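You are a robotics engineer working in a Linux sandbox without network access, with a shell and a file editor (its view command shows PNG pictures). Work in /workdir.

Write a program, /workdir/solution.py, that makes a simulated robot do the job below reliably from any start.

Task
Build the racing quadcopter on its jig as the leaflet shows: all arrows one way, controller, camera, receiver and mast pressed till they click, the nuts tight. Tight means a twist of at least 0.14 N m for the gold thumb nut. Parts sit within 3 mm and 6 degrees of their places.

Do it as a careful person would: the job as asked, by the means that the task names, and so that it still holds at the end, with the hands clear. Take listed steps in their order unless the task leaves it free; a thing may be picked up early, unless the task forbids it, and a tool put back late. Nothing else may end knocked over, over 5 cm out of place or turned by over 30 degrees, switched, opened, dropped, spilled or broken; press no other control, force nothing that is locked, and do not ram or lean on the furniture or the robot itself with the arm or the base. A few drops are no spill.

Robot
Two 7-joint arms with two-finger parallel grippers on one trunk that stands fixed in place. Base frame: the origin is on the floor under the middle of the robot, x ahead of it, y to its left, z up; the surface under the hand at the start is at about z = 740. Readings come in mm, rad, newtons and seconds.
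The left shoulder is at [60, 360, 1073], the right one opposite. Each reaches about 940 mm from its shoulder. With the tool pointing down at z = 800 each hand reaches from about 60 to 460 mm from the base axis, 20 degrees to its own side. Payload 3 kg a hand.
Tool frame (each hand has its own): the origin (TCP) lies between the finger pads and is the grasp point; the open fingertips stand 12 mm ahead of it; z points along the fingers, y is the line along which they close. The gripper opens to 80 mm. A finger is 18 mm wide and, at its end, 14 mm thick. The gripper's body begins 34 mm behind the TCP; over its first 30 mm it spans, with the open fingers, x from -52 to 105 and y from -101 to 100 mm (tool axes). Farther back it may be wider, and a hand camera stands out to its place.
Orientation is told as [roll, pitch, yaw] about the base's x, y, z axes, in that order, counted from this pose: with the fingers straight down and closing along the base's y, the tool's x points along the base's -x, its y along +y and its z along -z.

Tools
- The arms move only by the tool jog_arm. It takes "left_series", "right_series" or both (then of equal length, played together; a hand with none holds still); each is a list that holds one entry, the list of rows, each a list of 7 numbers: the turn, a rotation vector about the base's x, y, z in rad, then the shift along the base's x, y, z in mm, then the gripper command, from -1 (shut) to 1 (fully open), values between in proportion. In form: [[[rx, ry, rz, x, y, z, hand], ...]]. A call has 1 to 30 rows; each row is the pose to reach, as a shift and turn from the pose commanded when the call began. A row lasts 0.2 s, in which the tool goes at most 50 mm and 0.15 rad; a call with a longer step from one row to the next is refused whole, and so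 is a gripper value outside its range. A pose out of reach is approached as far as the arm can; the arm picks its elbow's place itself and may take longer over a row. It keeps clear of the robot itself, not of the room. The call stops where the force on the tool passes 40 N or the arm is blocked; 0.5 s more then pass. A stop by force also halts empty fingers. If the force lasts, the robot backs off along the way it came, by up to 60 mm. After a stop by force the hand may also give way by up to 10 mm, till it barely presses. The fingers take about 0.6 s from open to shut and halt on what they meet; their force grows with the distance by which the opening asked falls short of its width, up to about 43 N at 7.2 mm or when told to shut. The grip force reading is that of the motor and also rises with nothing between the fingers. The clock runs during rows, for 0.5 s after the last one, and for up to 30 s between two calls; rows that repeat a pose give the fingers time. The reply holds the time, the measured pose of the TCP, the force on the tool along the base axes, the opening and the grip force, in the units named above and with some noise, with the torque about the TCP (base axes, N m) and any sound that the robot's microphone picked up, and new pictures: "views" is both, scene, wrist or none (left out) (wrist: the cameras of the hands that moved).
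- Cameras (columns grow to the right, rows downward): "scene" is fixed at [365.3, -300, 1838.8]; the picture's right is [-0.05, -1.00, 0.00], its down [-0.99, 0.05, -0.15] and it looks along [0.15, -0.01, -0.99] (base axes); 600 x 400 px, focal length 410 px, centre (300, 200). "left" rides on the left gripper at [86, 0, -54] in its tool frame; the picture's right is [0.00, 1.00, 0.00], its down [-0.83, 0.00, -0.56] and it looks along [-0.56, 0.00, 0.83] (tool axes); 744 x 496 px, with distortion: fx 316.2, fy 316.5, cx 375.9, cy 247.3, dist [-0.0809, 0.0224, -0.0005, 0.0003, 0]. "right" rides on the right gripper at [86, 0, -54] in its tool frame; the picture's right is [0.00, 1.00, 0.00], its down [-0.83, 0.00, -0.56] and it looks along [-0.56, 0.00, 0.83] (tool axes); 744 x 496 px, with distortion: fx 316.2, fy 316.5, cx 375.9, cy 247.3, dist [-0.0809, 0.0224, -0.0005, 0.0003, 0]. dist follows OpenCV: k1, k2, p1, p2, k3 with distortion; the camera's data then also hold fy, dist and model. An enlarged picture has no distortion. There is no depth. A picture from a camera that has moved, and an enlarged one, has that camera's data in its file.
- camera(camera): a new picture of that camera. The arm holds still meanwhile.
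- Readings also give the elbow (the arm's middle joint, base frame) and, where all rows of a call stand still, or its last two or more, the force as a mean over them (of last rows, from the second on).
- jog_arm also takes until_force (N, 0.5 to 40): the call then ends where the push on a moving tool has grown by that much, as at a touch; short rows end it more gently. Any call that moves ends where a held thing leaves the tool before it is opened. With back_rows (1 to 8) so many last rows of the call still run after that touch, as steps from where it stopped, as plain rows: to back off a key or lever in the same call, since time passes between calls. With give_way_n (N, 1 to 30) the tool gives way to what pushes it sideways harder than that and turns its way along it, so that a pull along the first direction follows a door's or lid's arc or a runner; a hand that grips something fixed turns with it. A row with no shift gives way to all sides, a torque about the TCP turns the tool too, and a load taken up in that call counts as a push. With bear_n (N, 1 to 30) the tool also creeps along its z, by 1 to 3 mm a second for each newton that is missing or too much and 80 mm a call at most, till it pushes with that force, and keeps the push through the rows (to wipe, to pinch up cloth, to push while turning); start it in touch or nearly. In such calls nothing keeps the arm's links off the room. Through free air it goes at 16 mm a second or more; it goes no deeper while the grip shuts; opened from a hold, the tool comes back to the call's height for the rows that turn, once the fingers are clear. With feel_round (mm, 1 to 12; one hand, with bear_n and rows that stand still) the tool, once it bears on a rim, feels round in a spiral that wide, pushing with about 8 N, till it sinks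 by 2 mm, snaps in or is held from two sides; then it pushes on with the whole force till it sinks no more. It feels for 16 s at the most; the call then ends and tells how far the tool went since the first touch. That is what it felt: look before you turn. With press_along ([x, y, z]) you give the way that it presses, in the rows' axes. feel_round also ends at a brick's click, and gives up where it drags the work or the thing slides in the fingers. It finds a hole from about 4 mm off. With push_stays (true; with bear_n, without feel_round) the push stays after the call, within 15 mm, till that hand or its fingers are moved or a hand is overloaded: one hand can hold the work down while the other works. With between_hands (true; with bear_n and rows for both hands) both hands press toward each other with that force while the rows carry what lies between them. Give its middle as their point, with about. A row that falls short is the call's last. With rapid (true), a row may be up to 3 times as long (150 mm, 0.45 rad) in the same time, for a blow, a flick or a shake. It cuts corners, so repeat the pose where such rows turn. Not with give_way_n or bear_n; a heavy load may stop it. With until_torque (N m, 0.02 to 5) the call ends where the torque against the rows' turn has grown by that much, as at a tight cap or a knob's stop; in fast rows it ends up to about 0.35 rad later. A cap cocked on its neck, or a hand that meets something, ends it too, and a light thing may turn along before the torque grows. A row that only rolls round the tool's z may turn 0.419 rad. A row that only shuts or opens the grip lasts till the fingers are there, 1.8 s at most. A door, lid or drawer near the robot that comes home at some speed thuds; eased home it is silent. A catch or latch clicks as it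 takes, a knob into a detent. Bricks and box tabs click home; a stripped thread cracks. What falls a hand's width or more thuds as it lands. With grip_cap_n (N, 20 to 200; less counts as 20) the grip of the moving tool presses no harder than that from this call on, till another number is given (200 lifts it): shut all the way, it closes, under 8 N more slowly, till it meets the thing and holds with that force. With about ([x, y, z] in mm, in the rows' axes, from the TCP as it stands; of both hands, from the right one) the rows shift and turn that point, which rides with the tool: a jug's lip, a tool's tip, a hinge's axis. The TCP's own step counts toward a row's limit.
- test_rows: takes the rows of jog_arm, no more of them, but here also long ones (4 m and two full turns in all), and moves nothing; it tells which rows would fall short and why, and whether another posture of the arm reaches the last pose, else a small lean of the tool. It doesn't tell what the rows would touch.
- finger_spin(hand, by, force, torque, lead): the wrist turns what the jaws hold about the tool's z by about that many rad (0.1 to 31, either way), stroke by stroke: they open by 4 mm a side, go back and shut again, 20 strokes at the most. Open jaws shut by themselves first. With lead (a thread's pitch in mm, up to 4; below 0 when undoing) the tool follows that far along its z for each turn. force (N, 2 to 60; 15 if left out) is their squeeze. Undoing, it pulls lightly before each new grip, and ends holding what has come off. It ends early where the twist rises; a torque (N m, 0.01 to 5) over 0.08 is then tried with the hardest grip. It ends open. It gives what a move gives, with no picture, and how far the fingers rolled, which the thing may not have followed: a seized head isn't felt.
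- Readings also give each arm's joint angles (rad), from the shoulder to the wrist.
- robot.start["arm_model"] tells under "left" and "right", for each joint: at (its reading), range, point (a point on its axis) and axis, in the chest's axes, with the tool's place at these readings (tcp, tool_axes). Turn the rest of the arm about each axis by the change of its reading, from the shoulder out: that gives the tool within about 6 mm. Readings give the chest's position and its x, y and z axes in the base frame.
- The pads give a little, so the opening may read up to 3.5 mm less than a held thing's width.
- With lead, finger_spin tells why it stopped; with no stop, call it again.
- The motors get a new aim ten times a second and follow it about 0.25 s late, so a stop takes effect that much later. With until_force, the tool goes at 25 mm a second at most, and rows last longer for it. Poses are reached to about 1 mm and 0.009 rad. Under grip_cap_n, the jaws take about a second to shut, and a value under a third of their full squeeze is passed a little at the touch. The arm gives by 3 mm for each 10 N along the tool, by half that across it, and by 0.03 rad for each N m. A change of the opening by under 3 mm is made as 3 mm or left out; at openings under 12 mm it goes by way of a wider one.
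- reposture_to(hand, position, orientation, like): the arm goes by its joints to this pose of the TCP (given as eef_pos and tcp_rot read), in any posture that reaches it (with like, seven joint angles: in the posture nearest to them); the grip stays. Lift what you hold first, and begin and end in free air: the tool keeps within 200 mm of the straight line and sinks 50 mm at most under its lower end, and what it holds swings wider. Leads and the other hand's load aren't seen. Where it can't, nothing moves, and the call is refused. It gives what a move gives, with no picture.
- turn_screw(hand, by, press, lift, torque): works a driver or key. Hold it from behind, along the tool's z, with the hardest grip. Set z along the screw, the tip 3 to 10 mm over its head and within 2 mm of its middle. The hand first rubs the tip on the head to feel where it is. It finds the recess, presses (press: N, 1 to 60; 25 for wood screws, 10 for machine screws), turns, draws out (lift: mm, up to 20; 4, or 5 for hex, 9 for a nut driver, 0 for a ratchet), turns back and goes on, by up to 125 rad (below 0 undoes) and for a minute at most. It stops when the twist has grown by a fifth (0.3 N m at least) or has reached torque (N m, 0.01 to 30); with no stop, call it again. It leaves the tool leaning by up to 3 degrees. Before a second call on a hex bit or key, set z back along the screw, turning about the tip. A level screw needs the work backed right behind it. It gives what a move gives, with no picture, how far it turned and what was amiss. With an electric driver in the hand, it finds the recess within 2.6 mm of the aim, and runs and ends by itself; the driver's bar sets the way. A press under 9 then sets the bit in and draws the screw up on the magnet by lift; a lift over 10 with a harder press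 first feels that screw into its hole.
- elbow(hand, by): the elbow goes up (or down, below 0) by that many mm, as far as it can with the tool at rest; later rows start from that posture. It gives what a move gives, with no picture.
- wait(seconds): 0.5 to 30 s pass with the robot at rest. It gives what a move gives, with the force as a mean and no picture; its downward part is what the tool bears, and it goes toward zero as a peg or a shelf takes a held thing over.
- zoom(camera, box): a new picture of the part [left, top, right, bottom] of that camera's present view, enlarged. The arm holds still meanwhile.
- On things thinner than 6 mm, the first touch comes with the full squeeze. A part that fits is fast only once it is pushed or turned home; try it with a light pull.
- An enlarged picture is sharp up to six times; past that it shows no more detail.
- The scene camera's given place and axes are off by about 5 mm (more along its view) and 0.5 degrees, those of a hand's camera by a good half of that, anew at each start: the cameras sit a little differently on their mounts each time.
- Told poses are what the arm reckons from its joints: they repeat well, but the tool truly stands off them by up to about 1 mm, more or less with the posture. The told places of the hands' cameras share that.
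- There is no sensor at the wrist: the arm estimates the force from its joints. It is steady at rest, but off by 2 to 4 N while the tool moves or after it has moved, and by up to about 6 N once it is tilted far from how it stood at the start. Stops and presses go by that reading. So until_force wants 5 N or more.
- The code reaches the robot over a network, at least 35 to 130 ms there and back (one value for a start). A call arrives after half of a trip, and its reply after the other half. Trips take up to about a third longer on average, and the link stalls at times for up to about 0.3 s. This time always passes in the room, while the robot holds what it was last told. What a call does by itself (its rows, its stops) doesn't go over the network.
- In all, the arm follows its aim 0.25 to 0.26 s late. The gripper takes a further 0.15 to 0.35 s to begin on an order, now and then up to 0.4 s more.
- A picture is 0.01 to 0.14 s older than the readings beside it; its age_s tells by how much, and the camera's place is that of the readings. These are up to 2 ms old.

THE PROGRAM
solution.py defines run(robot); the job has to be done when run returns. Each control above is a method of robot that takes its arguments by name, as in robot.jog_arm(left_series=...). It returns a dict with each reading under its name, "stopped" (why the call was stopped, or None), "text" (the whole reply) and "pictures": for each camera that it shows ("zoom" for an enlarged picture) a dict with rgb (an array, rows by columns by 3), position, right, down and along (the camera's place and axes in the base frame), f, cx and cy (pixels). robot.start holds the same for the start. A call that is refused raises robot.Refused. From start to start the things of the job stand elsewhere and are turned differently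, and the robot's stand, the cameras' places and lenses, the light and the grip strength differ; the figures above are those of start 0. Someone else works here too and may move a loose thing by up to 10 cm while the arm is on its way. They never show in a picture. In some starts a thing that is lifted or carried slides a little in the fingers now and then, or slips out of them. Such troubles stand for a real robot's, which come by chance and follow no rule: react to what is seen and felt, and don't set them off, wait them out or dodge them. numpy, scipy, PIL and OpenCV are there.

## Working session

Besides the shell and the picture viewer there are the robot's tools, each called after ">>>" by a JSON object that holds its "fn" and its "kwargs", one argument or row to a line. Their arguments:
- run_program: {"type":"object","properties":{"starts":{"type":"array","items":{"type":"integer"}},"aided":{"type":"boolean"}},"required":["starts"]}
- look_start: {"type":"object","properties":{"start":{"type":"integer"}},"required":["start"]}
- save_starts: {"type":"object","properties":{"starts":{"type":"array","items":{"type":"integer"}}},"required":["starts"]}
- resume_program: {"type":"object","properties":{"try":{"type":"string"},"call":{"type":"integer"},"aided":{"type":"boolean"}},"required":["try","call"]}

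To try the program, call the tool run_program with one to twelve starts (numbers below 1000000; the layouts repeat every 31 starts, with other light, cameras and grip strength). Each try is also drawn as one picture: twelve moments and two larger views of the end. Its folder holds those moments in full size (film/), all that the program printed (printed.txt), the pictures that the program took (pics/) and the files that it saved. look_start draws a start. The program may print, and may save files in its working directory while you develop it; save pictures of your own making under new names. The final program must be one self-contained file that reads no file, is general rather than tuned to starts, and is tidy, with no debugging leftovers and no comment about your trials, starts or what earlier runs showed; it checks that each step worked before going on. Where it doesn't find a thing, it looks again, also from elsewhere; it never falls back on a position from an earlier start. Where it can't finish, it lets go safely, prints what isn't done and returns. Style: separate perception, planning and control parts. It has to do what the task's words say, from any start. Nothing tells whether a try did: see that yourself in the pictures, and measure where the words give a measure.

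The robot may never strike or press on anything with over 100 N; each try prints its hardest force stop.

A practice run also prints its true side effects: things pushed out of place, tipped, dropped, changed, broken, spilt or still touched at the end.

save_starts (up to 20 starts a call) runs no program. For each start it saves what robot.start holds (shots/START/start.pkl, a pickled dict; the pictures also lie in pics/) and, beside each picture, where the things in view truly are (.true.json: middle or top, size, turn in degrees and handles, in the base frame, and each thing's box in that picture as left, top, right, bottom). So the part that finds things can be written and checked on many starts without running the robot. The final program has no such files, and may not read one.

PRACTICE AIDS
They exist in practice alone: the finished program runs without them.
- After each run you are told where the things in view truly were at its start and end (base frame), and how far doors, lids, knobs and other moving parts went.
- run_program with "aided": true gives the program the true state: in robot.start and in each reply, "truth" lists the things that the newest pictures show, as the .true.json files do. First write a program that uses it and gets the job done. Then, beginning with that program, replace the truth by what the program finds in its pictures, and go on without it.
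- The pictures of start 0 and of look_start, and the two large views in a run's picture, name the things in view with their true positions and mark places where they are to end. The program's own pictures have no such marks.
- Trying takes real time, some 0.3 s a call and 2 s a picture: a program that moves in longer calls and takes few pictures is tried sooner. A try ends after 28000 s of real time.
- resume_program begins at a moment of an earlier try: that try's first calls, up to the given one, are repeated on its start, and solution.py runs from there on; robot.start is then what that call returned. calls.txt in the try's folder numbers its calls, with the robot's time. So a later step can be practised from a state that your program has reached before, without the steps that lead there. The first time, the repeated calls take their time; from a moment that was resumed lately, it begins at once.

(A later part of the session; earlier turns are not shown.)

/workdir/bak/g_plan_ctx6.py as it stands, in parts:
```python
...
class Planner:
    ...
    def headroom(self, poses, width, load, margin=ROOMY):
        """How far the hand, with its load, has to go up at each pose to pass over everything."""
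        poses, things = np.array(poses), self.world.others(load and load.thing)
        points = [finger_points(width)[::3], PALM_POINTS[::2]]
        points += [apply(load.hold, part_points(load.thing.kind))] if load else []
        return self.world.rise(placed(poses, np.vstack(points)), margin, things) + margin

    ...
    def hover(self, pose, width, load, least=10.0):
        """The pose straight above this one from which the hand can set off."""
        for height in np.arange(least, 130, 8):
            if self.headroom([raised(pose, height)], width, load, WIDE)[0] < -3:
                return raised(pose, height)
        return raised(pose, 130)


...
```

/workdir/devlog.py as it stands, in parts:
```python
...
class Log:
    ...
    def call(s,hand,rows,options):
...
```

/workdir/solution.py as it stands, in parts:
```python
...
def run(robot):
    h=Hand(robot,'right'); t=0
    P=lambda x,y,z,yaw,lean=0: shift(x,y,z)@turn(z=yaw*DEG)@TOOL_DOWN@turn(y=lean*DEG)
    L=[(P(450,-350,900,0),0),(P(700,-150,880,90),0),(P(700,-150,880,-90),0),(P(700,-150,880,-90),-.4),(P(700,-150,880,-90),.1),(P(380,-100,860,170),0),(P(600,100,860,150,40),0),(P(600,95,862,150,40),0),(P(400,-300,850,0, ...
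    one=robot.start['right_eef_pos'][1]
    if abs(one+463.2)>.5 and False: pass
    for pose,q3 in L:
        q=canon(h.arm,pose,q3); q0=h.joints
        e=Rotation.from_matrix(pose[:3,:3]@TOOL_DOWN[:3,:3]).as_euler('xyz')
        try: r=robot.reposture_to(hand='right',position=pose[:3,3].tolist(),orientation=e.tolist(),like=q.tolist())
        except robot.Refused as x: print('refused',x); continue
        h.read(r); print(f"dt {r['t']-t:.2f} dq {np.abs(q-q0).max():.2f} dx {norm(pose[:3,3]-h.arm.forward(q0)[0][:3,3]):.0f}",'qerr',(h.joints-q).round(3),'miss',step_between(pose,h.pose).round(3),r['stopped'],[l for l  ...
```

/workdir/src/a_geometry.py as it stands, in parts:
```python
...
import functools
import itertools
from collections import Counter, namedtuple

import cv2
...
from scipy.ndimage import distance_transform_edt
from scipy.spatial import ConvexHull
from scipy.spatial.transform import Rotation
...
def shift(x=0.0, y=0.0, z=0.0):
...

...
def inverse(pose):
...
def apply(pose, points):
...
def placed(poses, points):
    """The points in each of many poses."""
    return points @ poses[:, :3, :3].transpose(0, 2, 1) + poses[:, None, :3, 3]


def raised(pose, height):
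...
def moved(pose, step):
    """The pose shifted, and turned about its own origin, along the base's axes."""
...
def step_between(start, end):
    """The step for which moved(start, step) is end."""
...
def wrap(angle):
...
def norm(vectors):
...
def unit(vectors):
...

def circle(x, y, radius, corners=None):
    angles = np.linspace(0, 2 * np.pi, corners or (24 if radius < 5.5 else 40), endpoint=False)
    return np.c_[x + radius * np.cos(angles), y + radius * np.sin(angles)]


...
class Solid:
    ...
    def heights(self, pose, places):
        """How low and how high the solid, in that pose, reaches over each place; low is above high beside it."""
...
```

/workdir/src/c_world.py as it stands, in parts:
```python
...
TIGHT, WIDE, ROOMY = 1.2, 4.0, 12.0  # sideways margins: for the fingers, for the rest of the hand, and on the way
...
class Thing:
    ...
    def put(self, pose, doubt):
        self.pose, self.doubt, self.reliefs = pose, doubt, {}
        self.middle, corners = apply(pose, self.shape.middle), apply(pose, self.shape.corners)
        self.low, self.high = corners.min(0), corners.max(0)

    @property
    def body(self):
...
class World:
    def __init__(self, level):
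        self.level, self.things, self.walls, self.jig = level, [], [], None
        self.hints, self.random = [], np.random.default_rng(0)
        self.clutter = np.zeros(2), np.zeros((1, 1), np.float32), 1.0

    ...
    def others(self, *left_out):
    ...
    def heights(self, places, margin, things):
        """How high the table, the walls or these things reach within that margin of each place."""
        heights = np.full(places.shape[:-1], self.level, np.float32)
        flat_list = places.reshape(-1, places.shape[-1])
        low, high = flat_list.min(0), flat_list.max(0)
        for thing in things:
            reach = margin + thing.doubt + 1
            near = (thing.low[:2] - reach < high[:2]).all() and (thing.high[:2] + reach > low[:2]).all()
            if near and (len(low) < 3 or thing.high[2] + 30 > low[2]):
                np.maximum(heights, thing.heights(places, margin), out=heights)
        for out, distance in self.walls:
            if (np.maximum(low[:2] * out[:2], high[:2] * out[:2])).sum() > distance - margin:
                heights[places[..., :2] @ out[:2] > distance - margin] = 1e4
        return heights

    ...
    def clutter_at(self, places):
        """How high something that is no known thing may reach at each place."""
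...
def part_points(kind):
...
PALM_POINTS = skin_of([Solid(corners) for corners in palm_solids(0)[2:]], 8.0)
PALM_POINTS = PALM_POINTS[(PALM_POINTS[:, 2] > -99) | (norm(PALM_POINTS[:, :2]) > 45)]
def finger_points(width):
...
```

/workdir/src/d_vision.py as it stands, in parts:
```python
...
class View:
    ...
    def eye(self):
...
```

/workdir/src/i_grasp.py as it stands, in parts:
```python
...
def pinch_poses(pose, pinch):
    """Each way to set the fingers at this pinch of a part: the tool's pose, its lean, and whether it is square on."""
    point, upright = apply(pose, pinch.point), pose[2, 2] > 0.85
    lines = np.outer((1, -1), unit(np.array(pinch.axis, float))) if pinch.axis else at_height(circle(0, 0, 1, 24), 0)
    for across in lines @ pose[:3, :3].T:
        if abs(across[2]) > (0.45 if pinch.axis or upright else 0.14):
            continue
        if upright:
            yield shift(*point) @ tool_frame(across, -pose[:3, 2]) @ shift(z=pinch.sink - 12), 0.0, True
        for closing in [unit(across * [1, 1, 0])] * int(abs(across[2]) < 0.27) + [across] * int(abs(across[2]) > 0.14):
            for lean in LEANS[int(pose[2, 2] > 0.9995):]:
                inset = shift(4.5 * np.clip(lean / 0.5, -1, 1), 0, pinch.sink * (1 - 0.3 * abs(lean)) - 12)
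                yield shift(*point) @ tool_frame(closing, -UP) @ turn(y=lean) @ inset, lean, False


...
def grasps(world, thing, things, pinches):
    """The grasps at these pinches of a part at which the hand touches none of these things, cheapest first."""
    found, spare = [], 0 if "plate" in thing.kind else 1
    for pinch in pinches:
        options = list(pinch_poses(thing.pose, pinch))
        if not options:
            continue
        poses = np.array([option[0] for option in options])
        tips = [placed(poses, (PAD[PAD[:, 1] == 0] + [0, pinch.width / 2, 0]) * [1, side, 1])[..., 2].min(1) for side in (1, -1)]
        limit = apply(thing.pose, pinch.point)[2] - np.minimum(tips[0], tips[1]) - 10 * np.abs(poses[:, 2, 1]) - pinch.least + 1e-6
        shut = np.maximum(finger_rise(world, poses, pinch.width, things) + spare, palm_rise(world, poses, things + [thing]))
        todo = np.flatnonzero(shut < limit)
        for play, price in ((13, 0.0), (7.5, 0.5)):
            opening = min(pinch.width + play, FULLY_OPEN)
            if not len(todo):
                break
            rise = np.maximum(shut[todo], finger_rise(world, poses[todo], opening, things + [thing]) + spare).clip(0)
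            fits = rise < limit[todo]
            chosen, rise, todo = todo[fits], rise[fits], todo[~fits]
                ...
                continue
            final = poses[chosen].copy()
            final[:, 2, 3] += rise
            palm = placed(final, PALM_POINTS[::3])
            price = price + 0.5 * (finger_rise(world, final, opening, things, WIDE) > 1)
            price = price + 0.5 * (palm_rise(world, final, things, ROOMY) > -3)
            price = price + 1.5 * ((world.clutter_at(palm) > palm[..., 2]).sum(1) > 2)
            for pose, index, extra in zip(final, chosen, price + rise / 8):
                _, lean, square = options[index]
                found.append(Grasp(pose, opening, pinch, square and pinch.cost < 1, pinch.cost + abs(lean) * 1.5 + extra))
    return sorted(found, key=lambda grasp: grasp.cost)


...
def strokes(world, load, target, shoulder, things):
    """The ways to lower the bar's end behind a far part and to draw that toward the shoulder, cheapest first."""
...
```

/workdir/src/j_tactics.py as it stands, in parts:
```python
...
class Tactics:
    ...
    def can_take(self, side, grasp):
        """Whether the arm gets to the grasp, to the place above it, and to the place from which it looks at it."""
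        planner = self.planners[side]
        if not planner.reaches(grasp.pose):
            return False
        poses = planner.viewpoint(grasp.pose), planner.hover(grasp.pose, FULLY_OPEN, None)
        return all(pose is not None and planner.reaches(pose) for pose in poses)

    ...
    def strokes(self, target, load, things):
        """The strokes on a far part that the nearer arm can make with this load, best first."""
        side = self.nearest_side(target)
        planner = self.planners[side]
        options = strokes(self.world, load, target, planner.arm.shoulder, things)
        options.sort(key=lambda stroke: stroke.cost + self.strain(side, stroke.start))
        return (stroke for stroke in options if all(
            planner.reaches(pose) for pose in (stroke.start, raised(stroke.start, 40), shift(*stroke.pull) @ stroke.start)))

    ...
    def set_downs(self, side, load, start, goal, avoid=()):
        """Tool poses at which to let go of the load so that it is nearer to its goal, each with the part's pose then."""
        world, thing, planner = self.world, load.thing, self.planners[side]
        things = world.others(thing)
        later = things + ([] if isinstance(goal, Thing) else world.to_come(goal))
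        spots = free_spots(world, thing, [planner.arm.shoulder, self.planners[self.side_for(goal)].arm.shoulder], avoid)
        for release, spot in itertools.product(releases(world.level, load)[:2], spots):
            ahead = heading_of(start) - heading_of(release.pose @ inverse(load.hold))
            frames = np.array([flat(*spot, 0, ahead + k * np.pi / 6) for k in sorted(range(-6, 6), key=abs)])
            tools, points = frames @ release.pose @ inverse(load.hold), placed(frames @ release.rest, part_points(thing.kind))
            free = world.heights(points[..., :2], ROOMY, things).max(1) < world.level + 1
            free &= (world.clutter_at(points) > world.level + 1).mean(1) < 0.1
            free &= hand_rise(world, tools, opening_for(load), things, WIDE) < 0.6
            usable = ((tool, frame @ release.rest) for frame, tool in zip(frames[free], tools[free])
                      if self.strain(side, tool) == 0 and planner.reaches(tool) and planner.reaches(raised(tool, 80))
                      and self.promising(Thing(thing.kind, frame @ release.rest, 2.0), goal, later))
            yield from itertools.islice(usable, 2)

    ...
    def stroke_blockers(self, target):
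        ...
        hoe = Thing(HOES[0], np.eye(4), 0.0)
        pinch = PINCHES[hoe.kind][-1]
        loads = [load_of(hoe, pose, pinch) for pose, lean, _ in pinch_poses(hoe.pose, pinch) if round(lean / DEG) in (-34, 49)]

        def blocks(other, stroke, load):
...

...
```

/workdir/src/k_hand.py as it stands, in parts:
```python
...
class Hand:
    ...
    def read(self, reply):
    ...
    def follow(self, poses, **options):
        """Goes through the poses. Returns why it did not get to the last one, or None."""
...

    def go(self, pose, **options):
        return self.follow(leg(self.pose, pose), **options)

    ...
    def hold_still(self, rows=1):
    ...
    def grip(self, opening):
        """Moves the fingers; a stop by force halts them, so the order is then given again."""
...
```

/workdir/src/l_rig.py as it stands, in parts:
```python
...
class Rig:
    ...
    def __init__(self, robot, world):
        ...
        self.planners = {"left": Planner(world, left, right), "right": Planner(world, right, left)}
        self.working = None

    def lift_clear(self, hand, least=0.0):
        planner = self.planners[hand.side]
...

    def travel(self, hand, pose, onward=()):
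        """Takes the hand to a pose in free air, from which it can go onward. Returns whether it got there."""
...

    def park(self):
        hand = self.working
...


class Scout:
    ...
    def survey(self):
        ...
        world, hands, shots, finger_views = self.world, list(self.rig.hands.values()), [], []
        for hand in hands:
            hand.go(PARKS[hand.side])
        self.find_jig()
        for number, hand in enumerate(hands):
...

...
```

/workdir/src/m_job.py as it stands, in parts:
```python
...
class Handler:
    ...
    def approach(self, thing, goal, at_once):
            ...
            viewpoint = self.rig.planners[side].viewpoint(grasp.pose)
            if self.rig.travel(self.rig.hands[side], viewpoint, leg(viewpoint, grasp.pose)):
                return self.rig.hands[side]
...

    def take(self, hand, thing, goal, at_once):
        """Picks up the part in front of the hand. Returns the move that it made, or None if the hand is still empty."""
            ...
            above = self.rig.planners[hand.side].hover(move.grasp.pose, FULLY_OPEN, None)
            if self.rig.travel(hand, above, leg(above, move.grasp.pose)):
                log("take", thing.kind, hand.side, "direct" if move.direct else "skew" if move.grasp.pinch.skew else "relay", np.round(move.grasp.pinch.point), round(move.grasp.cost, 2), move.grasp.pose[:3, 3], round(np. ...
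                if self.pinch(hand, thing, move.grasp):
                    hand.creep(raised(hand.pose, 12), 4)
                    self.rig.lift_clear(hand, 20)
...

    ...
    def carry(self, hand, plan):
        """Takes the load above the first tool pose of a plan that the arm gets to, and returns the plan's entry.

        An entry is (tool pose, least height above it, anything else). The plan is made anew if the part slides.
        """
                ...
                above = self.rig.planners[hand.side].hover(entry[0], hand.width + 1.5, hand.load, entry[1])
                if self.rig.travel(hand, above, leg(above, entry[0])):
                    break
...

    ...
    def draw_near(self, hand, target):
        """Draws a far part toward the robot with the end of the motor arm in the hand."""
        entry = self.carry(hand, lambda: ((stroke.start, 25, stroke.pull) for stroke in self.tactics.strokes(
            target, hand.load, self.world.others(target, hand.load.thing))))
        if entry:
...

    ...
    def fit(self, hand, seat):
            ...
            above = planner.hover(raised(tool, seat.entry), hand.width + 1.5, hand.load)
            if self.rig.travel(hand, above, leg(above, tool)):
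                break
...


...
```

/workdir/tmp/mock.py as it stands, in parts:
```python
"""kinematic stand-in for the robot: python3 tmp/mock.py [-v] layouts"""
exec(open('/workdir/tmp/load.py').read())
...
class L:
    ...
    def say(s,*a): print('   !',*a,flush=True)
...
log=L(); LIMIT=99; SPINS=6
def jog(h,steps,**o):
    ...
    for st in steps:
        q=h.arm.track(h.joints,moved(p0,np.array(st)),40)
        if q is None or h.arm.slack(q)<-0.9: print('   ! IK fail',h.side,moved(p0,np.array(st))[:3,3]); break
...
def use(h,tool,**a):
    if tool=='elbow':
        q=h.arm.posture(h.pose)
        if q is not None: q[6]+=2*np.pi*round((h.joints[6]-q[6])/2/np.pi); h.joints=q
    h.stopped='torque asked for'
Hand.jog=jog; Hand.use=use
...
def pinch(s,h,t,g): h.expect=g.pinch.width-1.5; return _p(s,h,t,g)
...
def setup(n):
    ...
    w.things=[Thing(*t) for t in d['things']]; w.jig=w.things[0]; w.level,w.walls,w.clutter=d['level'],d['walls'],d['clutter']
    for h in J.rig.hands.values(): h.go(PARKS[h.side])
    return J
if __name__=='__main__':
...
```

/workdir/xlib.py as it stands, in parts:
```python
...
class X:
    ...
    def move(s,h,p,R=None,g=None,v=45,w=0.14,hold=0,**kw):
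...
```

```bash
cd /workdir; cp -r src bak/src_ctx8_start; cat > src/g_arm.py <<'EOF'
# =====================================================================================
# Planning, part 1: an arm's kinematics
# =====================================================================================

WRIST_REACH = 710.0
BALL = unit(np.array([p for p in itertools.product((-1, -0.4, 0.4, 1), repeat=3) if np.abs(p).max() == 1]))
BALL_RADII = np.array([72, 72, 64, 62, 52, 54, 58, 72, 68, 60, 56, 65, 65, 50.0])


class Arm:
    """Of the seven joints, the third one swivels the elbow; it is chosen, and the other six follow from the tool's pose."""

    def __init__(self, start, side):
        self.side, model = side, start["arm_model"][side]
        frame, origin = np.array(start["chest axes"]), np.array(start["chest position"])
        self.rest, self.limits = np.array(model["at"]), np.array(model["range"])
        points, axes = np.array(model["point"]) @ frame + origin, unit(np.array(model["axis"]) @ frame)
        self.tool = shift(*np.array(model["tcp"]) @ frame + origin)
        self.tool[:3, :3] = Rotation.from_matrix((np.array(model["tool_axes"]) @ frame).T).as_matrix()
        self.shoulder, self.sense, wrist = points[0], np.sign(axes[0, 2]), apply(inverse(self.tool), points[5])
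        self.wrist_behind, self.wrist_aside = -wrist[2], norm(wrist[:2])
        self.lines = np.stack([np.c_[points, np.ones(7)], np.c_[axes, np.zeros(7)]], -1)
        self.twists = np.zeros((7, 4, 4))
        self.twists[:, :3, :3] = np.cross(axes[:, None], np.eye(3)[None]).transpose(0, 2, 1)
        self.twists[:, :3, 3] = np.cross(points, axes)
        self.squares = self.twists @ self.twists

    def forward(self, joints):
        """The tool's pose, and each joint's place and axis; also for many postures at once."""
        angles = (joints - self.rest)[..., None, None]
        links = np.eye(4) + np.sin(angles) * self.twists + (1 - np.cos(angles)) * self.squares
        for k in range(1, 7):
            links[..., k, :, :] = links[..., k - 1, :, :] @ links[..., k, :, :]
        lines = links @ self.lines
        return links[..., 6, :, :] @ self.tool, lines[..., :3, 0], lines[..., :3, 1]

    def track(self, joints, pose):
        """The joints near these that reach the pose with the same swivel, or None."""
        for _ in range(25):
            tool, points, axes = self.forward(joints)
            spin = cv2.Rodrigues(pose[:3, :3] @ tool[:3, :3].T)[0].ravel()
            miss = np.concatenate([(pose[:3, 3] - tool[:3, 3]) / 1000, spin])
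            if norm(miss[:3]) < 2e-4 and norm(spin) < 1e-3:
                return joints
            slopes = np.vstack([cross(axes, tool[:3, 3] - points).T / 1000, axes.T]) * [1, 1, 0, 1, 1, 1, 1]
            change = slopes.T @ np.linalg.solve(slopes @ slopes.T + 1e-5 * np.eye(6), miss)
            joints = joints + change * min(1, 0.5 / np.abs(change).max())
        return None

    def stretch(self, pose):
        """How far from the shoulder the wrist is at the least, with the tool in this pose."""
        x, y, z = (self.shoulder - pose[:3, 3]) @ pose[:3, :3]
        return math.hypot(z + self.wrist_behind, math.hypot(x, y) - self.wrist_aside)

    def posture(self, pose, swivel=0.0):
        """The joints that reach the pose with the elbow up, or None."""
        if self.stretch(pose) > WRIST_REACH:
            return None
        behind = pose[:3, 3] - self.wrist_behind * pose[:3, 2] - self.shoulder
        joints = np.array([np.arctan2(behind[1], behind[0]) * self.sense - 0.8 * swivel, 0.5, swivel, 1.6, 0, 1.04, 0])
        tool, _, axes = self.forward(joints)
        joints[6] = np.arctan2(cross(tool[:3, 1], pose[:3, 1]) @ axes[6], tool[:3, 1] @ pose[:3, 1])
        joints = self.track(joints, pose)
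        if joints is not None:
            joints[6] = self.limits[6].mean() + wrap(joints[6] - self.limits[6].mean())
        return joints

    def slack(self, joints):
        """How far (rad) the joints are from the ends of their ranges; below zero also when the arm is too stretched."""
        stretch = norm(self.forward(joints)[1][5] - self.shoulder) - WRIST_REACH
        return min((joints - self.limits[:, 0]).min(), (self.limits[:, 1] - joints).min()) - max(stretch, 0) / 10

    def balls(self, postures):
        """For each posture, the middles of the balls that cover the arm from the elbow on; the last three cover the hand."""
        tools, points, axes = self.forward(postures)
        elbow, wrist, flange, beside = points[:, 3], points[:, 5], points[:, 6], 72 * axes[:, 5] * self.sense
        middles = [elbow + 45 * axes[:, 3], elbow - 45 * axes[:, 3], wrist, wrist + beside]
        middles += [flange - height * tools[:, :3, 2] for height in (20, 85, 150)]
        middles += [elbow + share * (wrist - elbow) + aside * beside
                    for share, aside in ((0.2, 0), (0.4, 0.2), (0.6, 0.7), (0.8, 1))]
        return np.concatenate([np.stack(middles, 1), placed(tools, np.array([(0, -55, -60), (0, 55, -60), (65, 0, -60)]))], 1)
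EOF
cat > src/h_route.py <<'EOF'
# =====================================================================================
# Planning, part 2: routes through free air
# =====================================================================================

STRIDE, SWING = 46.0, 0.14  # the longest step and turn of one row
SNUG = 2.5  # the sideways margin that will do near the two ends of a route
SWIVELS = (0.0, -0.3, 0.3, -0.65, 0.65)
PARKS = {"left": shift(360, 520, 1000) @ TOOL_DOWN, "right": shift(380, -380, 990) @ TOOL_DOWN}
HAND_CORNERS = np.array([(0, 0, 12), (0, 104, -60), (0, -104, -60), (106, 0, -60), (0, 0, -250)])
Stop = namedtuple("Stop", "pose joints")


def leg(start, end):
    """Rows that lead straight from one pose to another, and start and end gently."""
    step = step_between(start, end)
    length = max(norm(step[:3]) / STRIDE, norm(step[3:]) / SWING, 0.01)
    strides = np.array([0.45] + [1.0] * max(0, int(np.ceil(length - 0.9))) + [0.45] * int(length > 0.45))
    return [moved(start, share * step) for share in np.cumsum(strides) / strides.sum()]


def subdivided(start, end):
    step = step_between(start, end)
    count = int(max(norm(step[:3]) / 49.5, norm(step[3:]) / 0.148)) + 1
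    return [moved(start, step * k / count) for k in range(1, count + 1)]


class Planner:
    """Plans for one arm, while the other one is parked."""

    def __init__(self, world, arm, other):
        self.world, self.arm, self.beside = world, arm, other.balls(other.posture(PARKS[other.side])[None])[0]

    def arm_clear(self, postures):
        """For each posture, whether the arm's links keep off the other arm, the walls and all things."""
        middles = self.arm.balls(postures)
        gaps = norm(middles[:, :, None] - self.beside) - BALL_RADII[:, None] - BALL_RADII
        points = (middles[:, :, None] + BALL_RADII[:, None, None] * BALL)[:, :-3].reshape(len(postures), -1, 3)
        return (gaps.min((1, 2)) > 40) & (self.world.rise(points, WIDE, self.world.things) < -5)

    def stance(self, *poses):
        """The joints at the first pose from which the arm gets to all the others as well, or None."""
        for swivel in SWIVELS if max(map(self.arm.stretch, poses)) < WRIST_REACH else ():
            postures = []
            for pose in poses:
                joints = self.arm.track(postures[-1], pose) if postures else self.arm.posture(pose, swivel)
                if joints is None or self.arm.slack(joints) < 0.12:
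                    break
                postures.append(joints)
            else:
                if self.arm_clear(np.array(postures)).all():
                    return postures[0]
        return None

    def reaches(self, *poses):
        return self.stance(*poses) is not None

    def headroom(self, poses, width, load, margin=ROOMY):
        """How far the hand, with its load, has to go up at each pose to pass over everything."""
        poses, things = np.array(poses), self.world.others(load and load.thing)
        points = [finger_points(width)[::3], PALM_POINTS[::2]]
        points += [apply(load.hold, part_points(load.thing.kind))] if load else []
        points = placed(poses, np.vstack(points))
        rise = self.world.rise(points, margin, things) + margin
        if margin < ROOMY:
            return rise
        clutter = (self.world.clutter_at(points) - points[..., 2]).max(1)
        return np.maximum(rise, np.minimum(clutter, 60 + self.world.level - poses[:, 2, 3]))

    def stops_from(self, pose, joints):
        """This stop and others, above it and on the way to where the hand can turn freely."""
        hub = self.arm.shoulder + [450, -170 * np.sign(self.arm.shoulder[1]), 0]
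        stops = [Stop(pose, joints)]
        for share, height in list(itertools.product((0, 0.4, 1), (0, 45, 120, 220)))[1:]:
            there = shift(*share * (hub - pose[:3, 3])[:2], height) @ pose
            posture = self.arm.track(joints, there) if there[2, 3] < self.world.level + 380 else None
            stops += [Stop(there, posture)] if posture is not None and self.arm.slack(posture) > 0.06 else []
        return stops

    def hazard(self, first, last, ends, width, load):
        """The price (s) of the risk in going from one stop to another by the joints; infinite if the way is blocked.

        An arm that starts too near to something may still move away from it.
        """
        corners = placed(self.arm.forward(np.linspace(first.joints, last.joints, 9))[0], HAND_CORNERS)
        postures = np.linspace(first.joints, last.joints, 8 + int(norm(np.diff(corners, axis=0)).max(1).sum() / 10))
        poses = self.arm.forward(postures)[0]
        line = np.linspace(first.pose, last.pose, len(poses))[:, :3, 3]
        if norm(poses[:, :3, 3] - line).max() > 150 or poses[:, 2, 3].min() < line[:, 2].min() - 35:
            return np.inf
        arm_clear, hand_clear = self.arm_clear(postures[::-2])[::-1], self.headroom(poses, width, load, SNUG) < -2
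        if not (arm_clear[0 if arm_clear[0] else 3:].all() and hand_clear[0 if hand_clear[0] else 3:].all()):
            return np.inf
        corners = placed(poses, HAND_CORNERS[:4])
        far = poses[np.min([norm((corners - apply(end, HAND_CORNERS[:4]))[..., :2]).max(1) for end in ends], axis=0) > 45]
        if not len(far) or self.headroom(far, width, load).max() < 0:
            return 0.0
        return 12.0 if self.headroom(far, width, load, WIDE).max() < 0 else np.inf

    def route(self, start, joints, poses, width, load):
        """The stops on the quickest safe way to the first of the poses, in a stance that suits them all; or None."""
        first, last = self.arm.track(joints, start), self.stance(*poses)
        if last is None:
            return None
        stops = self.stops_from(start, joints if first is None else first) + self.stops_from(poses[0], last)[::-1]
        postures, checked = np.array([stop.joints for stop in stops]), set()
        times = 1.0 + 1.3 * np.abs(postures[:, None] - postures).max(-1)
        while True:
            before, steps = dijkstra(times, indices=0, return_predecessors=True)[1], []
            while (index := steps[0][0] if steps else len(stops) - 1) > 0:
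                steps.insert(0, (before[index], index))
            if index < 0:
                return None
            step = next((step for step in steps if step not in checked), None)
            if step is None:
                return [stops[index] for _, index in steps]
            times[step] += self.hazard(stops[step[0]], stops[step[1]], (start, poses[0]), width, load)
            checked.add(step)

    def viewpoint(self, pose):
        """The pose, a little way back from this one, from which the open hand's camera looks at what it is to take."""
        for back in (pose @ shift(z=-50), raised(pose, 50)):
            rise = self.headroom([back], FULLY_OPEN, None, WIDE)[0] + 4
            if rise < 45:
                return raised(back, max(0, rise))
        return None

    def hover(self, pose, width, load, least=10.0):
        """The pose straight above this one from which the hand can set off."""
        for height in np.arange(least, 130, 8):
            if self.headroom([raised(pose, height)], width, load, SNUG + 0.5)[0] < -3:
                return raised(pose, height)
        return raised(pose, 130)
EOF
python3 - <<'EOF'
import re
def sub(f,a,b,n=1):
    s=open(f).read(); assert a in s,(f,a); open(f,'w').write(s.replace(a,b) if n==0 else s.replace(a,b,n))
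A='src/a_geometry.py'
sub(A,"import itertools\n","import itertools\nimport math\n")
sub(A,"from scipy.spatial import ConvexHull","from scipy.sparse.csgraph import dijkstra\nfrom scipy.spatial import ConvexHull")
sub(A,"    return points @ poses[:, :3, :3].transpose(0, 2, 1) + poses[:, None, :3, 3]","    return (poses[:, :3, :3] @ points.T + poses[:, :3, 3:]).transpose(0, 2, 1)")
sub(A,"def circle(x, y","def cross(a, b):\n    \"\"\"The cross product; quicker than numpy's on small arrays.\"\"\"\n    a, b = np.asarray(a).T, np.asarray(b).T\n    return np.array([a[1] * b[2] - a[2] * b[1], a[2] * b[0] - a[0] * b[2], a[0] * b[1] - a[1] * b[0]]).T\n\n\ndef circle(x, y")
C='src/c_world.py'
sub(C,'''        flat_list = places.reshape(-1, places.shape[-1])
        low, high = flat_list.min(0), flat_list.max(0)
        for thing in things:
            reach = margin + thing.doubt + 1
            near = (thing.low[:2] - reach < high[:2]).all() and (thing.high[:2] + reach > low[:2]).all()
            if near and (len(low) < 3 or thing.high[2] + 30 > low[2]):
                np.maximum(heights, thing.heights(places, margin), out=heights)
        for out, distance in self.walls:
            if (np.maximum(low[:2] * out[:2], high[:2] * out[:2])).sum() > distance - margin:
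                heights[places[..., :2] @ out[:2] > distance - margin] = 1e4
''','''        low, high = places.min(-2), places.max(-2)
        bounds = np.array([thing.bounds for thing in things]).reshape(-1, 2, 3)[..., :places.shape[-1]]
        nears = ((bounds[:, 0] - margin < high[..., None, :]) & (bounds[:, 1] + margin > low[..., None, :])).all(-1).T
        for thing, near in itertools.compress(zip(things, nears), nears.any(tuple(range(1, nears.ndim)))):
            heights[near] = np.maximum(heights[near], thing.heights(places[..., :2][near], margin))
        for (x, y, _), distance in self.walls:
            if np.maximum(low[..., :2] * (x, y), high[..., :2] * (x, y)).sum(-1).max() > distance - margin:
                heights[x * places[..., 0] + y * places[..., 1] > distance - margin] = 1e4
''')
sub(C,"        self.low, self.high = corners.min(0), corners.max(0)\n","        self.low, self.high = corners.min(0), corners.max(0)\n        self.bounds = np.array([self.low - [doubt + 1, doubt + 1, 1e3], self.high + [doubt + 1, doubt + 1, 30]])\n")
sub(C,"        self.hints, self.random = [], np.random.default_rng(0)\n","        self.hints, self.misses, self.random = [], Counter(), np.random.default_rng(0)\n")
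EOF
grep -n "placed(" src/d_vision.py src/e_detect.py; grep -n "q\[" runs/018_start33/calls_log.txt | awk '{print}' | grep -i "force\|block" | head -20
```

```text
src/d_vision.py:212:            rows, columns, _ = view.cells(placed(poses, points))
src/e_detect.py:102:        points = placed(poses, self.points)
src/e_detect.py:316:            view.cells(placed(poses, spots + sign * outward)) for sign in (-1, 1))
10:   -> 7.4 r [ 576.5 -220.8 1013.3] F[-1.2  0.1 -0.2] w80.0 q[0.27 0.25]   {'right_mean force': [-1.19, 0.09, -0.12]}
19:   -> 14.3 l [486.8 171.2 998.2] F[ 0.  -0.6  0.3] w80.0 q[0.01 0.29]   {'right_mean force': [-2.34, 1.25, 0.34]}
24:   -> 17.0 l [ 613.4    1.4 1011.4] F[-0.7 -0.2  0.3] w80.0 q[0.08 0.53]   {'right_mean force': [-1.61, 0.59, 1.1]}
29:   -> 19.6 l [ 736.6  181.5 1015.2] F[-1.5 -0.7  0.5] w80.0 q[-0.01  0.23]   {'right_mean force': [-1.18, -0.79, 0.4]}
37:   -> 25.6 r [ 486.2 -449.7  997.3] F[-1.6 -0.6 -0.5] w80.0 q[ 0.03 -0.14]   {'right_mean force': [-1.54, -0.65, -0.47]}
42:   -> 28.6 r [ 757.2 -459.  1015.6] F[-1.1  1.6 -0.6] w80.0 q[ 0.04 -0.11]   {'right_mean force': [-1.08, 1.62, -0.66]}
47:   -> 31.4 r [ 736.3 -219.2 1014.6] F[-1.1  0.9  1.1] w80.0 q[0.13 0.22]   {'right_mean force': [-1.0, 0.84, 1.14]}
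52:   -> 34.2 r [ 486.8 -189.3  997.3] F[-1.9  0.6 -0.2] w80.0 q[0.2  0.28]   {'right_mean force': [-1.91, 0.6, -0.21]}
86:   -> 63.7 l [743.   11.6 815.2] F[0.7 0.6 0.2] w80.0 q[ 0.22 -0.98]   {'right_mean force': [-0.83, -0.09, 1.08]}
97:   -> 68.2 l [745.1  21.1 774.6] F[-0.8  0.   0.5] w71.0 q[ 0.22 -1.  ]   {'right_mean force': [-1.05, 0.24, 1.24]}
103:   -> 72.0 l [745.1  20.7 765.2] F[ 0.  -0.5  0.9] w57.5 q[ 0.22 -1.  ]   {'right_mean force': [-1.04, 0.22, 1.23]}
119:   -> 82.4 l [393.6 -12.5 752.8] F[-0.7  0.9  0.1] w57.5 q[0.16 0.01] stopped in row 4 (left hand): the force on the tool changed by as much as was asked; the commanded pose now lies on the row's line, as far along as the tool got  {'stopped in row 4 (left hand)': "the force on the tool changed by as much as was asked; the commanded pose now lies on the row's line, as far along as the tool got"}
121:   -> 83.7 l [393.7 -12.5 752.8] F[-0.4  0.7  0.4] w67.3 q[0.16 0.01]   {'right_mean force': [-1.1, 1.01, 0.23]}
129:   -> 93.2 l [835.6 145.6 831.8] F[ 0.  -1.3  0.2] w80.0 q[ 0.38 -0.8 ]   {'right_mean force': [-1.31, -0.43, 0.06]}
139:   -> 97.3 l [848.8 128.6 796.1] F[-0.8  0.1  0.8] w51.0 q[ 0.25 -0.87]   {'right_mean force': [-0.05, -1.05, 0.65]}
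145:   -> 101.3 l [848.6 127.6 786.1] F[-0.2 -2.4  3.1] w36.7 q[ 0.25 -0.86]   {'right_mean force': [-0.05, -1.05, 0.66]}
161:   -> 111.3 l [446.2 173.7 785.8] F[-0.2  0.4  0.9] w36.7 q[ 0.96 -1.88] stopped in row 4 (left hand): the force on the tool changed by as much as was asked; the commanded pose now lies on the row's line, as far along as the tool got  {'stopped in row 4 (left hand)': "the force on the tool changed by as much as was asked; the commanded pose now lies on the row's line, as far along as the tool got"}
163:   -> 112.4 l [446.1 173.7 785.8] F[-0.3  0.3  0.6] w46.5 q[ 0.96 -1.88]   {'right_mean force': [-0.92, 0.11, 0.16]}
175:   -> 126.4 l [828.2  54.2 789.2] F[-0.2  0.4  1.5] w79.6 q[-0.42  1.59]   {'right_mean force': [0.0, -0.73, -0.51]}
189:   -> 145.0 l [863.   35.  838.2] F[-0.5 -0.6  0.3] w33.1 q[ 0.29 -2.4 ]   {'right_mean force': [0.88, 1.56, 0.19]}
```

```bash
cd /workdir; cat > tmp/sub.py <<'EOF'
def sub(f,a,b,n=1):
    f='/workdir/'+(f if '/' in f else 'src/'+[x for x in __import__('os').listdir('/workdir/src') if x.startswith(f)][0])
    s=open(f).read(); assert a in s,(f,a[:80]); assert n!=1 or s.count(a)==1,('twice',f,a[:80]); open(f,'w').write(s.replace(a,b))
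EOF
python3 - <<'EOF'
import sys; sys.path.insert(0,'tmp'); from sub import sub
sub('h_','''        stops = self.stops_from(start, joints if first is None else first) + self.stops_from(poses[0], last)[::-1]
        postures, checked = np.array([stop.joints for stop in stops]), set()
        times = 1.0 + 1.3 * np.abs(postures[:, None] - postures).max(-1)
        while True:
            before, steps = dijkstra(times, indices=0, return_predecessors=True)[1], []
            while (index := steps[0][0] if steps else len(stops) - 1) > 0:
                steps.insert(0, (before[index], index))
            if index < 0:
                return None
            step = next((step for step in steps if step not in checked), None)
            if step is None:
                return [stops[index] for _, index in steps]
''','''        stops = self.stops_from(start, joints if first is None else first) + self.stops_from(poses[0], last)[::-1]
        postures, checked = np.array([stop.joints for stop in stops]), set()
        times = 1.0 + 1.3 * np.abs(postures[:, None] - postures).max(-1)
        times[:, ~self.arm_clear(postures) | (self.headroom([stop.pose for stop in stops], width, load, SNUG) > -2)] = np.inf
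        while True:
            before, path = dijkstra(times, indices=0, return_predecessors=True)[1], [len(stops) - 1]
            while path[0] > 0:
                path.insert(0, before[path[0]])
            if path[0] < 0:
                return None
            step = next((step for step in zip(path, path[1:]) if step not in checked), None)
            if step is None:
                return [stops[index] for index in path[1:]]
''')
sub('j_','''        return all(pose is not None and planner.reaches(pose) for pose in poses)''','''        return poses[0] is not None and planner.reaches(*poses, grasp.pose)''')
sub('j_','''        return (stroke for stroke in options if all(
            planner.reaches(pose) for pose in (stroke.start, raised(stroke.start, 40), shift(*stroke.pull) @ stroke.start)))''','''        return (stroke for stroke in options
                if planner.reaches(stroke.start, raised(stroke.start, 40), shift(*stroke.pull) @ stroke.start))''')
sub('j_',"planner.reaches(tool) and planner.reaches(raised(tool, 80))","planner.reaches(tool, raised(tool, 80))")
sub('k_','''    def go(self, pose, **options):''','''    def swing(self, pose, joints):
        """Goes by the joints to a pose and posture, or by rows along the same way. Returns why it stopped, or None."""
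        orientation = Rotation.from_matrix((pose @ TOOL_DOWN)[:3, :3]).as_euler("xyz")
        try:
            log.call(self, [np.r_[pose[:3, 3], joints]], "swing")  #dev
            self.use("reposture_to", position=pose[:3, 3].tolist(), orientation=orientation.tolist(), like=joints.tolist())
        except self.robot.Refused:
            log.say("refused", self.side, self.pose[:3, 3].round(), pose[:3, 3].round())  #dev
            way = np.linspace(self.joints, joints, 3 + int(np.abs(joints - self.joints).max() / 0.06))
            return self.follow([*self.arm.forward(way[1:-1])[0], pose])
        return self.stopped or ("the arm fell short" if norm((pose - self.pose)[:3, 3]) > 15 else None)

    def go(self, pose, **options):''')
sub('l_','''        self.working = None

    def lift_clear''','''        self.working = self.hands["left"]

    def lift_clear''')
s=open('src/l_rig.py').read()
a=s.index("    def travel("); b=s.index("    def park(")
s=s[:a]+'''    def travel(self, hand, *poses):
        """Takes the hand to the first pose, in free air, in a stance that suits the others. Returns whether it got there."""
        if self.working not in (None, hand):
            self.park()
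        self.working = hand
        self.lift_clear(hand)
        if not hand.load and hand.opening < FULLY_OPEN:
            hand.grip(FULLY_OPEN)
        stops = self.planners[hand.side].route(hand.pose, hand.joints, poses, hand.width, hand.load)
        stopped = stops and any(hand.swing(*stop) for stop in stops)
        if stopped or not stops:  #dev
            log.say("travel", hand.side, stopped and hand.stopped or stopped or "no route", hand.pose[:3, 3].round(), poses[0][:3, 3].round())  #dev
        if stopped:
            hand.hold_still(3)
        return bool(stops) and not stopped

'''+s[b:]
open('src/l_rig.py','w').write(s)
sub('l_','''        for hand in hands:
            hand.go(PARKS[hand.side])
''','')
sub('m_',"viewpoint, leg(viewpoint, grasp.pose))","viewpoint, grasp.pose)")
sub('m_',"above, leg(above, move.grasp.pose))","above, move.grasp.pose)")
sub('m_',"above, leg(above, entry[0]))","above, entry[0], *entry[3:])")
sub('m_',"above, leg(above, tool))","above, tool)")
sub('m_',"An entry is (tool pose, least height above it, anything else).","An entry is (tool pose, least height above it, anything else, later tool poses).")
sub('m_','''        entry = self.carry(hand, lambda: ((stroke.start, 25, stroke.pull) for stroke in self.tactics.strokes(
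            target, hand.load, self.world.others(target, hand.load.thing))))''','''        things = self.world.others(target, hand.load.thing)
        entry = self.carry(hand, lambda: ((stroke.start, 25, stroke.pull, shift(*stroke.pull) @ stroke.start)
                                          for stroke in self.tactics.strokes(target, hand.load, things)))''')
# depth limit
sub('i_','''        tips = [placed(poses, (PAD[PAD[:, 1] == 0] + [0, pinch.width / 2, 0]) * [1, side, 1])[..., 2].min(1) for side in (1, -1)]
        limit = apply(thing.pose, pinch.point)[2] - np.minimum(tips[0], tips[1]) - 10 * np.abs(poses[:, 2, 1]) - pinch.least + 1e-6
''','''        slants = np.array([option[3] for option in options]) - poses[:, 2, 1]
        limit = (apply(thing.pose, pinch.point)[2] - placed(poses, PAD[PAD[:, 1] == 0])[..., 2].min(1)
                 - np.abs(slants) * pinch.width / 2 - pinch.least + 1e-6)
        misses = world.misses[thing.kind, pinch.axis, pinch.width]
''')
sub('i_',"the tool's pose, its lean, and whether it is square on.\"\"\"","the tool's pose, its lean, whether it is square on, and\n    the slope of the line between the two faces.\"\"\"")
sub('i_',"@ shift(z=pinch.sink - 12), 0.0, True","@ shift(z=pinch.sink - 12), 0.0, True, across[2]")
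sub('i_',"@ inset, lean, False","@ inset, lean, False, across[2]")
sub('i_','''                _, lean, square = options[index]
                found.append(Grasp(pose, opening, pinch, square and pinch.cost < 1, pinch.cost + abs(lean) * 1.5 + extra))''','''                _, lean, square, _ = options[index]
                firm = square and pinch.cost < 1 and misses < 2
                found.append(Grasp(pose, opening, pinch, firm, pinch.cost + abs(lean) * 1.5 + extra + 1.5 * misses))''')
sub('j_',"for pose, lean, _ in pinch_poses","for pose, lean, _, _ in pinch_poses")
sub('m_','''                if self.pinch(hand, thing, move.grasp):
''','''                self.world.misses[thing.kind, move.grasp.pinch.axis, move.grasp.pinch.width] += 1
                if self.pinch(hand, thing, move.grasp):
                    self.world.misses.clear()
''')
sub('tmp/mock.py','''    if tool=='elbow':
        q=h.arm.posture(h.pose)
        if q is not None: q[6]+=2*np.pi*round((h.joints[6]-q[6])/2/np.pi); h.joints=q
    h.stopped='torque asked for\'''','''    h.stopped='torque asked for'
    if tool=='reposture_to':
        q=np.array(a['like']); log.t+=.9+1.31*np.abs(q-h.joints).max(); h.joints=q; h.pose=h.arm.forward(q)[0]; h.stopped=None
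        if V and abs(q[2])>.1: print('   swivel',q[2])''')
sub('tmp/mock.py',"h.arm.track(h.joints,moved(p0,np.array(st)),40)","h.arm.track(h.joints,moved(p0,np.array(st)))")
sub('tmp/mock.py',"    for h in J.rig.hands.values(): h.go(PARKS[h.side])\n","    for h in J.rig.hands.values(): h.pose=PARKS[h.side]; h.joints=h.arm.posture(h.pose)\n    J.rig.working=None\n")
EOF
grep -n "upright_leg\|put_at\|simulate\|np.cross" src/*.py | cut -c1-140; export OMP_NUM_THREADS=1; (timeout 500 python3 tmp/mock.py 4 > tmp/m1.txt 2>&1 &) ; timeout 500 python3 tmp/mock.py 2 ; cat tmp/m1.txt
```

```text
src/a_geometry.py:147:    side = unit(np.cross(way, UP))
src/a_geometry.py:148:    ring = circle(0, 0, radius) @ np.array([side, np.cross(way, side)])
src/b_models.py:107:        axis = np.cross(down, -UP)
src/f_sense.py:106:    axis, middle = np.cross(pose[:3, :3] @ up, UP), apply(pose, shape.middle)
src/g_arm.py:24:        self.twists[:, :3, :3] = np.cross(axes[:, None], np.eye(3)[None]).transpose(0, 2, 1)
src/g_arm.py:25:        self.twists[:, :3, 3] = np.cross(points, axes)
src/i_grasp.py:17:    pose[:3, :3] = np.c_[np.cross(across, ahead), across, ahead]
src/i_grasp.py:44:        along, aside = np.array([line, np.cross(UP, line)]) @ thing.pose[:3, :3]
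src/i_grasp.py:93:        spin = np.cross(line * np.sign(line[1]), ACROSS) * ([0, 0, 1] if "plate" in thing.kind else 1)
src/i_grasp.py:95:        spin = np.cross(hold[:3, 2], hold[:3, 2] * [1, 0, 1])
src/i_grasp.py:145:            pose = turn(*tool[:3, 1] * lean * np.sign(np.cross(tool[:3, 2], -UP) @ tool[:3, 1])) @ rest
== 2
   bottomp:l> mast:l>28 nut:l>49!699 orangea:r40 HOE(power board,83,26,685) deckpla:r> powerbo:r>-15 receive:r>-26 camera:r> camera:r>-26 standof:l> sim 740 cpu 20
== 4
   standof:r> topplat:r> deckpla:l> powerbo:r>15 camera:r>49 standof:l> standof:l>-15 standof:l>15 nut:r>28 nut:r>-15 mast:l> sim 745 cpu 20
```

```bash
cd /workdir; sed -i 's/np\.cross(/cross(/' src/i_grasp.py; export OMP_NUM_THREADS=1; (timeout 570 python3 tmp/mock.py 0 1 3 5 6 7 8 9 10 11 12 13 14 15 > tmp/m1.txt 2>&1 &) ; timeout 570 python3 tmp/mock.py 16 17 18 19 20 21 22 23 24 25 26 27 28 29 30 > tmp/m2.txt 2>&1; cat tmp/m1.txt tmp/m2.txt
```

```text
== 0
   bottomp:l>-26 powerbo:r~-15 receive:r~ camera:r>-26 camera:r>-26 nut:r>49!690 sim 642 cpu 12
== 1
   deckpla:r> standof:r> bottomp:l> receive:r>-26 camera:r~ camera:r>-26 standof:l>-15 standof:l>-15 nut:r>-15 mast:l> sim 728 cpu 16
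== 3
   topplat:r> standof:r> orangea:r40 HOE(nut,74,21,688) bottomp:l> orangea:r> whitear:r> receive:r~ camera:r>-26 standof:l>-15 nut:l>-15 nut:r>-26 mast:l> sim 782 cpu 19
== 5
   ! travel left no route [ 360.  520. 1000.] [ 414. -345.  788.]
   topplat:r> deckpla:r> bottomp:l> powerbo:r> receive:r~ camera:r> camera:r>49 standof:l> standof:r>-26 nut:r>-15 mast:l>-34 sim 750 cpu 17
== 6
   deckpla:r> standof:r> orangea:r-26 HOE(power board,45,21,691) bottomp:l> powerbo:r~-15!707 receive:r~-26 camera:r>40 camera:r>-26 standof:l> standof:l>-26 nut:r>-26 mast:l> sim 801 cpu 19
== 7
   standof:r> whitear:r40 HOE(power board,82,26,672) bottomp:l> whitear:r>-26 control:r>-26 camera:r>49 mast:l>-15!689 sim 646 cpu 17
== 8
   topplat:r> standof:r> powerbo:r>28!693 standof:l>-34!709 bottomp:r> camera:r>40 camera:r>-26 standof:l>28 nut:r>-15 mast:l>-15 sim 726 cpu 17
== 9
   ! travel right no route [ 646. -379.  798.] [ 895. -499.  853.]
   ! IK fail right [ 675.69 -410.06  787.9 ]
   FAILED search nut 18
   topplat:r> nut:r>-15 orangea:r49 orangea:r55 HOE(camera,114,32,696) bottomp:r> orangea:r>15 powerbo:r~ receive:r>49 camera:r>-15 standof:r> standof:r>-26 sim 735 cpu 25
== 10
   standof:r> standof:r> bottomp:r> powerbo:r~ camera:l>-26 standof:l> standof:l>-26 topplat:l>-15 nut:l>49 sim 723 cpu 17
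== 11
   FAILED the power board cannot be reached 0
   standof:r> control:r>-26!709 sim 46 cpu 4
== 12
   ! travel right no route [ 386. -333.  803.] [ 386. -333.  763.]
   ! travel right no route [ 386. -333.  803.] [ 397. -322.  763.]
   topplat:r> orangea:r>55 whitear:r> camera:r>-26 standof:l>-26 standof:l>28 mast:l> sim 684 cpu 14
== 13
   whitear:r28 HOE(controller,82,21,701) bottomp:l> whitear:r> deckpla:l> powerbo:r> receive:r>-15 camera:r>-26 standof:l>-34 mast:l> sim 725 cpu 16
== 14
   topplat:r> nut:r>-15 orangea:r28 HOE(white arm,81,26,681) bottomp:l> orangea:r>40 receive:r~ camera:r> camera:r>-26 standof:l> nut:l> mast:l>-26 sim 757 cpu 19
== 15
   deckpla:r> bottomp:l> whitear:r> whitear:r> receive:r~-26 camera:r> camera:r>49 standof:r>-15 standof:l> topplat:l>-26 nut:r>-15 nut:r>-15 nut:l>-15 mast:l> sim 827 cpu 20
== 16
   standof:r> standof:r> bottomp:l> whitear:r>-15 whitear:r>15 powerbo:r>49 receive:r~ camera:r~-26 camera:r>-26 standof:l>-26 nut:r>28 nut:r>-15 mast:l> sim 808 cpu 20
== 17
   whitear:r>-15 powerbo:r~28 receive:r~55 camera:l>-26 standof:l>-15 topplat:l> mast:l>-26 sim 683 cpu 13
== 18
   standof:r> bottomp:l> orangea:r>15 deckpla:l> control:r>28!694 camera:r>-26 standof:r>28 mast:l>15 sim 686 cpu 15
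== 19
   deckpla:r> mast:l>49!693 bottomp:l> orangea:r> control:r~-15 receive:r~ camera:r>49 standof:r>-15 standof:l>15 nut:r>15 sim 730 cpu 19
== 20
   standof:r> whitear:r28 HOE(power board,42,32,683) powerbo:r~-15 whitear:r49 HOE(nut,106,26,659) bottomp:r>-34 orangea:r>15 whitear:r> deckpla:r> camera:r>-26 standof:l>!692 sim 763 cpu 20
== 21
   standof:r> topplat:r> whitear:r40 HOE(power board,82,21,686) whitear:r>15 powerbo:r>-15 receive:r>-15 camera:r>49 standof:r>-15 standof:l> nut:r>-15 nut:l> mast:l> sim 776 cpu 17
== 22
   standof:r> mast:r>49!705 orangea:r28 HOE(receiver,58,21,709) powerbo:r~40!700 receive:r~-26 camera:r> camera:r>-26 standof:l>!689 standof:l>-15 sim 723 cpu 16
== 23
   ! travel right no route [ 572. -387.  797.] [ 874. -478.  842.]
   ! travel right no route [ 465. -272.  805.] [ 465. -272.  765.]
   nut:r>49!695 standof:l>40!704 whitear:r40 whitear:r40 HOE(camera,114,26,701) orangea:r> powerbo:r> receive:r>15 camera:r> camera:r>-26 standof:l> standof:l> nut:r>15 mast:l>-15 sim 819 cpu 24
== 24
   camera:r~49!702 bottomp:l>-15 orangea:r>-15!689 orangea:r> camera:r>-26 standof:l>-26 standof:l>-15 mast:l>-34!690 sim 691 cpu 14
== 25
   standof:r> standof:r> bottomp:l>!690 whitear:r>-26 deckpla:l> receive:r~49 camera:r> camera:r>-26 mast:l> sim 700 cpu 15
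== 26
   bottomp:l>!690 whitear:r> deckpla:r> camera:r~-26 camera:r>49 standof:r>15 standof:l> nut:r>-26 mast:l>15 sim 712 cpu 15
== 27
   deckpla:r> bottomp:r> powerbo:r>40 camera:r>49 camera:r>-26 standof:l> standof:l>-15 standof:r>-26 topplat:r> nut:r>28 nut:r>-26!697 nut:l> mast:l>-34 sim 789 cpu 21
== 28
   standof:r> orangea:r28 HOE(nut,42,26,704) bottomp:l> orangea:r> whitear:r> deckpla:r> powerbo:r~-15 camera:r>49 nut:r>-26 nut:r>15 mast:l>-15 sim 749 cpu 22
== 29
   standof:r> orangea:r28 HOE(nut,114,21,682) bottomp:l> whitear:r> deckpla:r> powerbo:r> camera:r>-26 standof:l>-34 standof:l>55 nut:r>-26!701 mast:l> sim 759 cpu 20
== 30
   standof:r> whitear:r28 HOE(nut,114,21,679) standof:l>55!702 bottomp:l>23 powerbo:r> receive:r~ camera:r>-15 standof:l>-15 mast:l> sim 721 cpu 19
```

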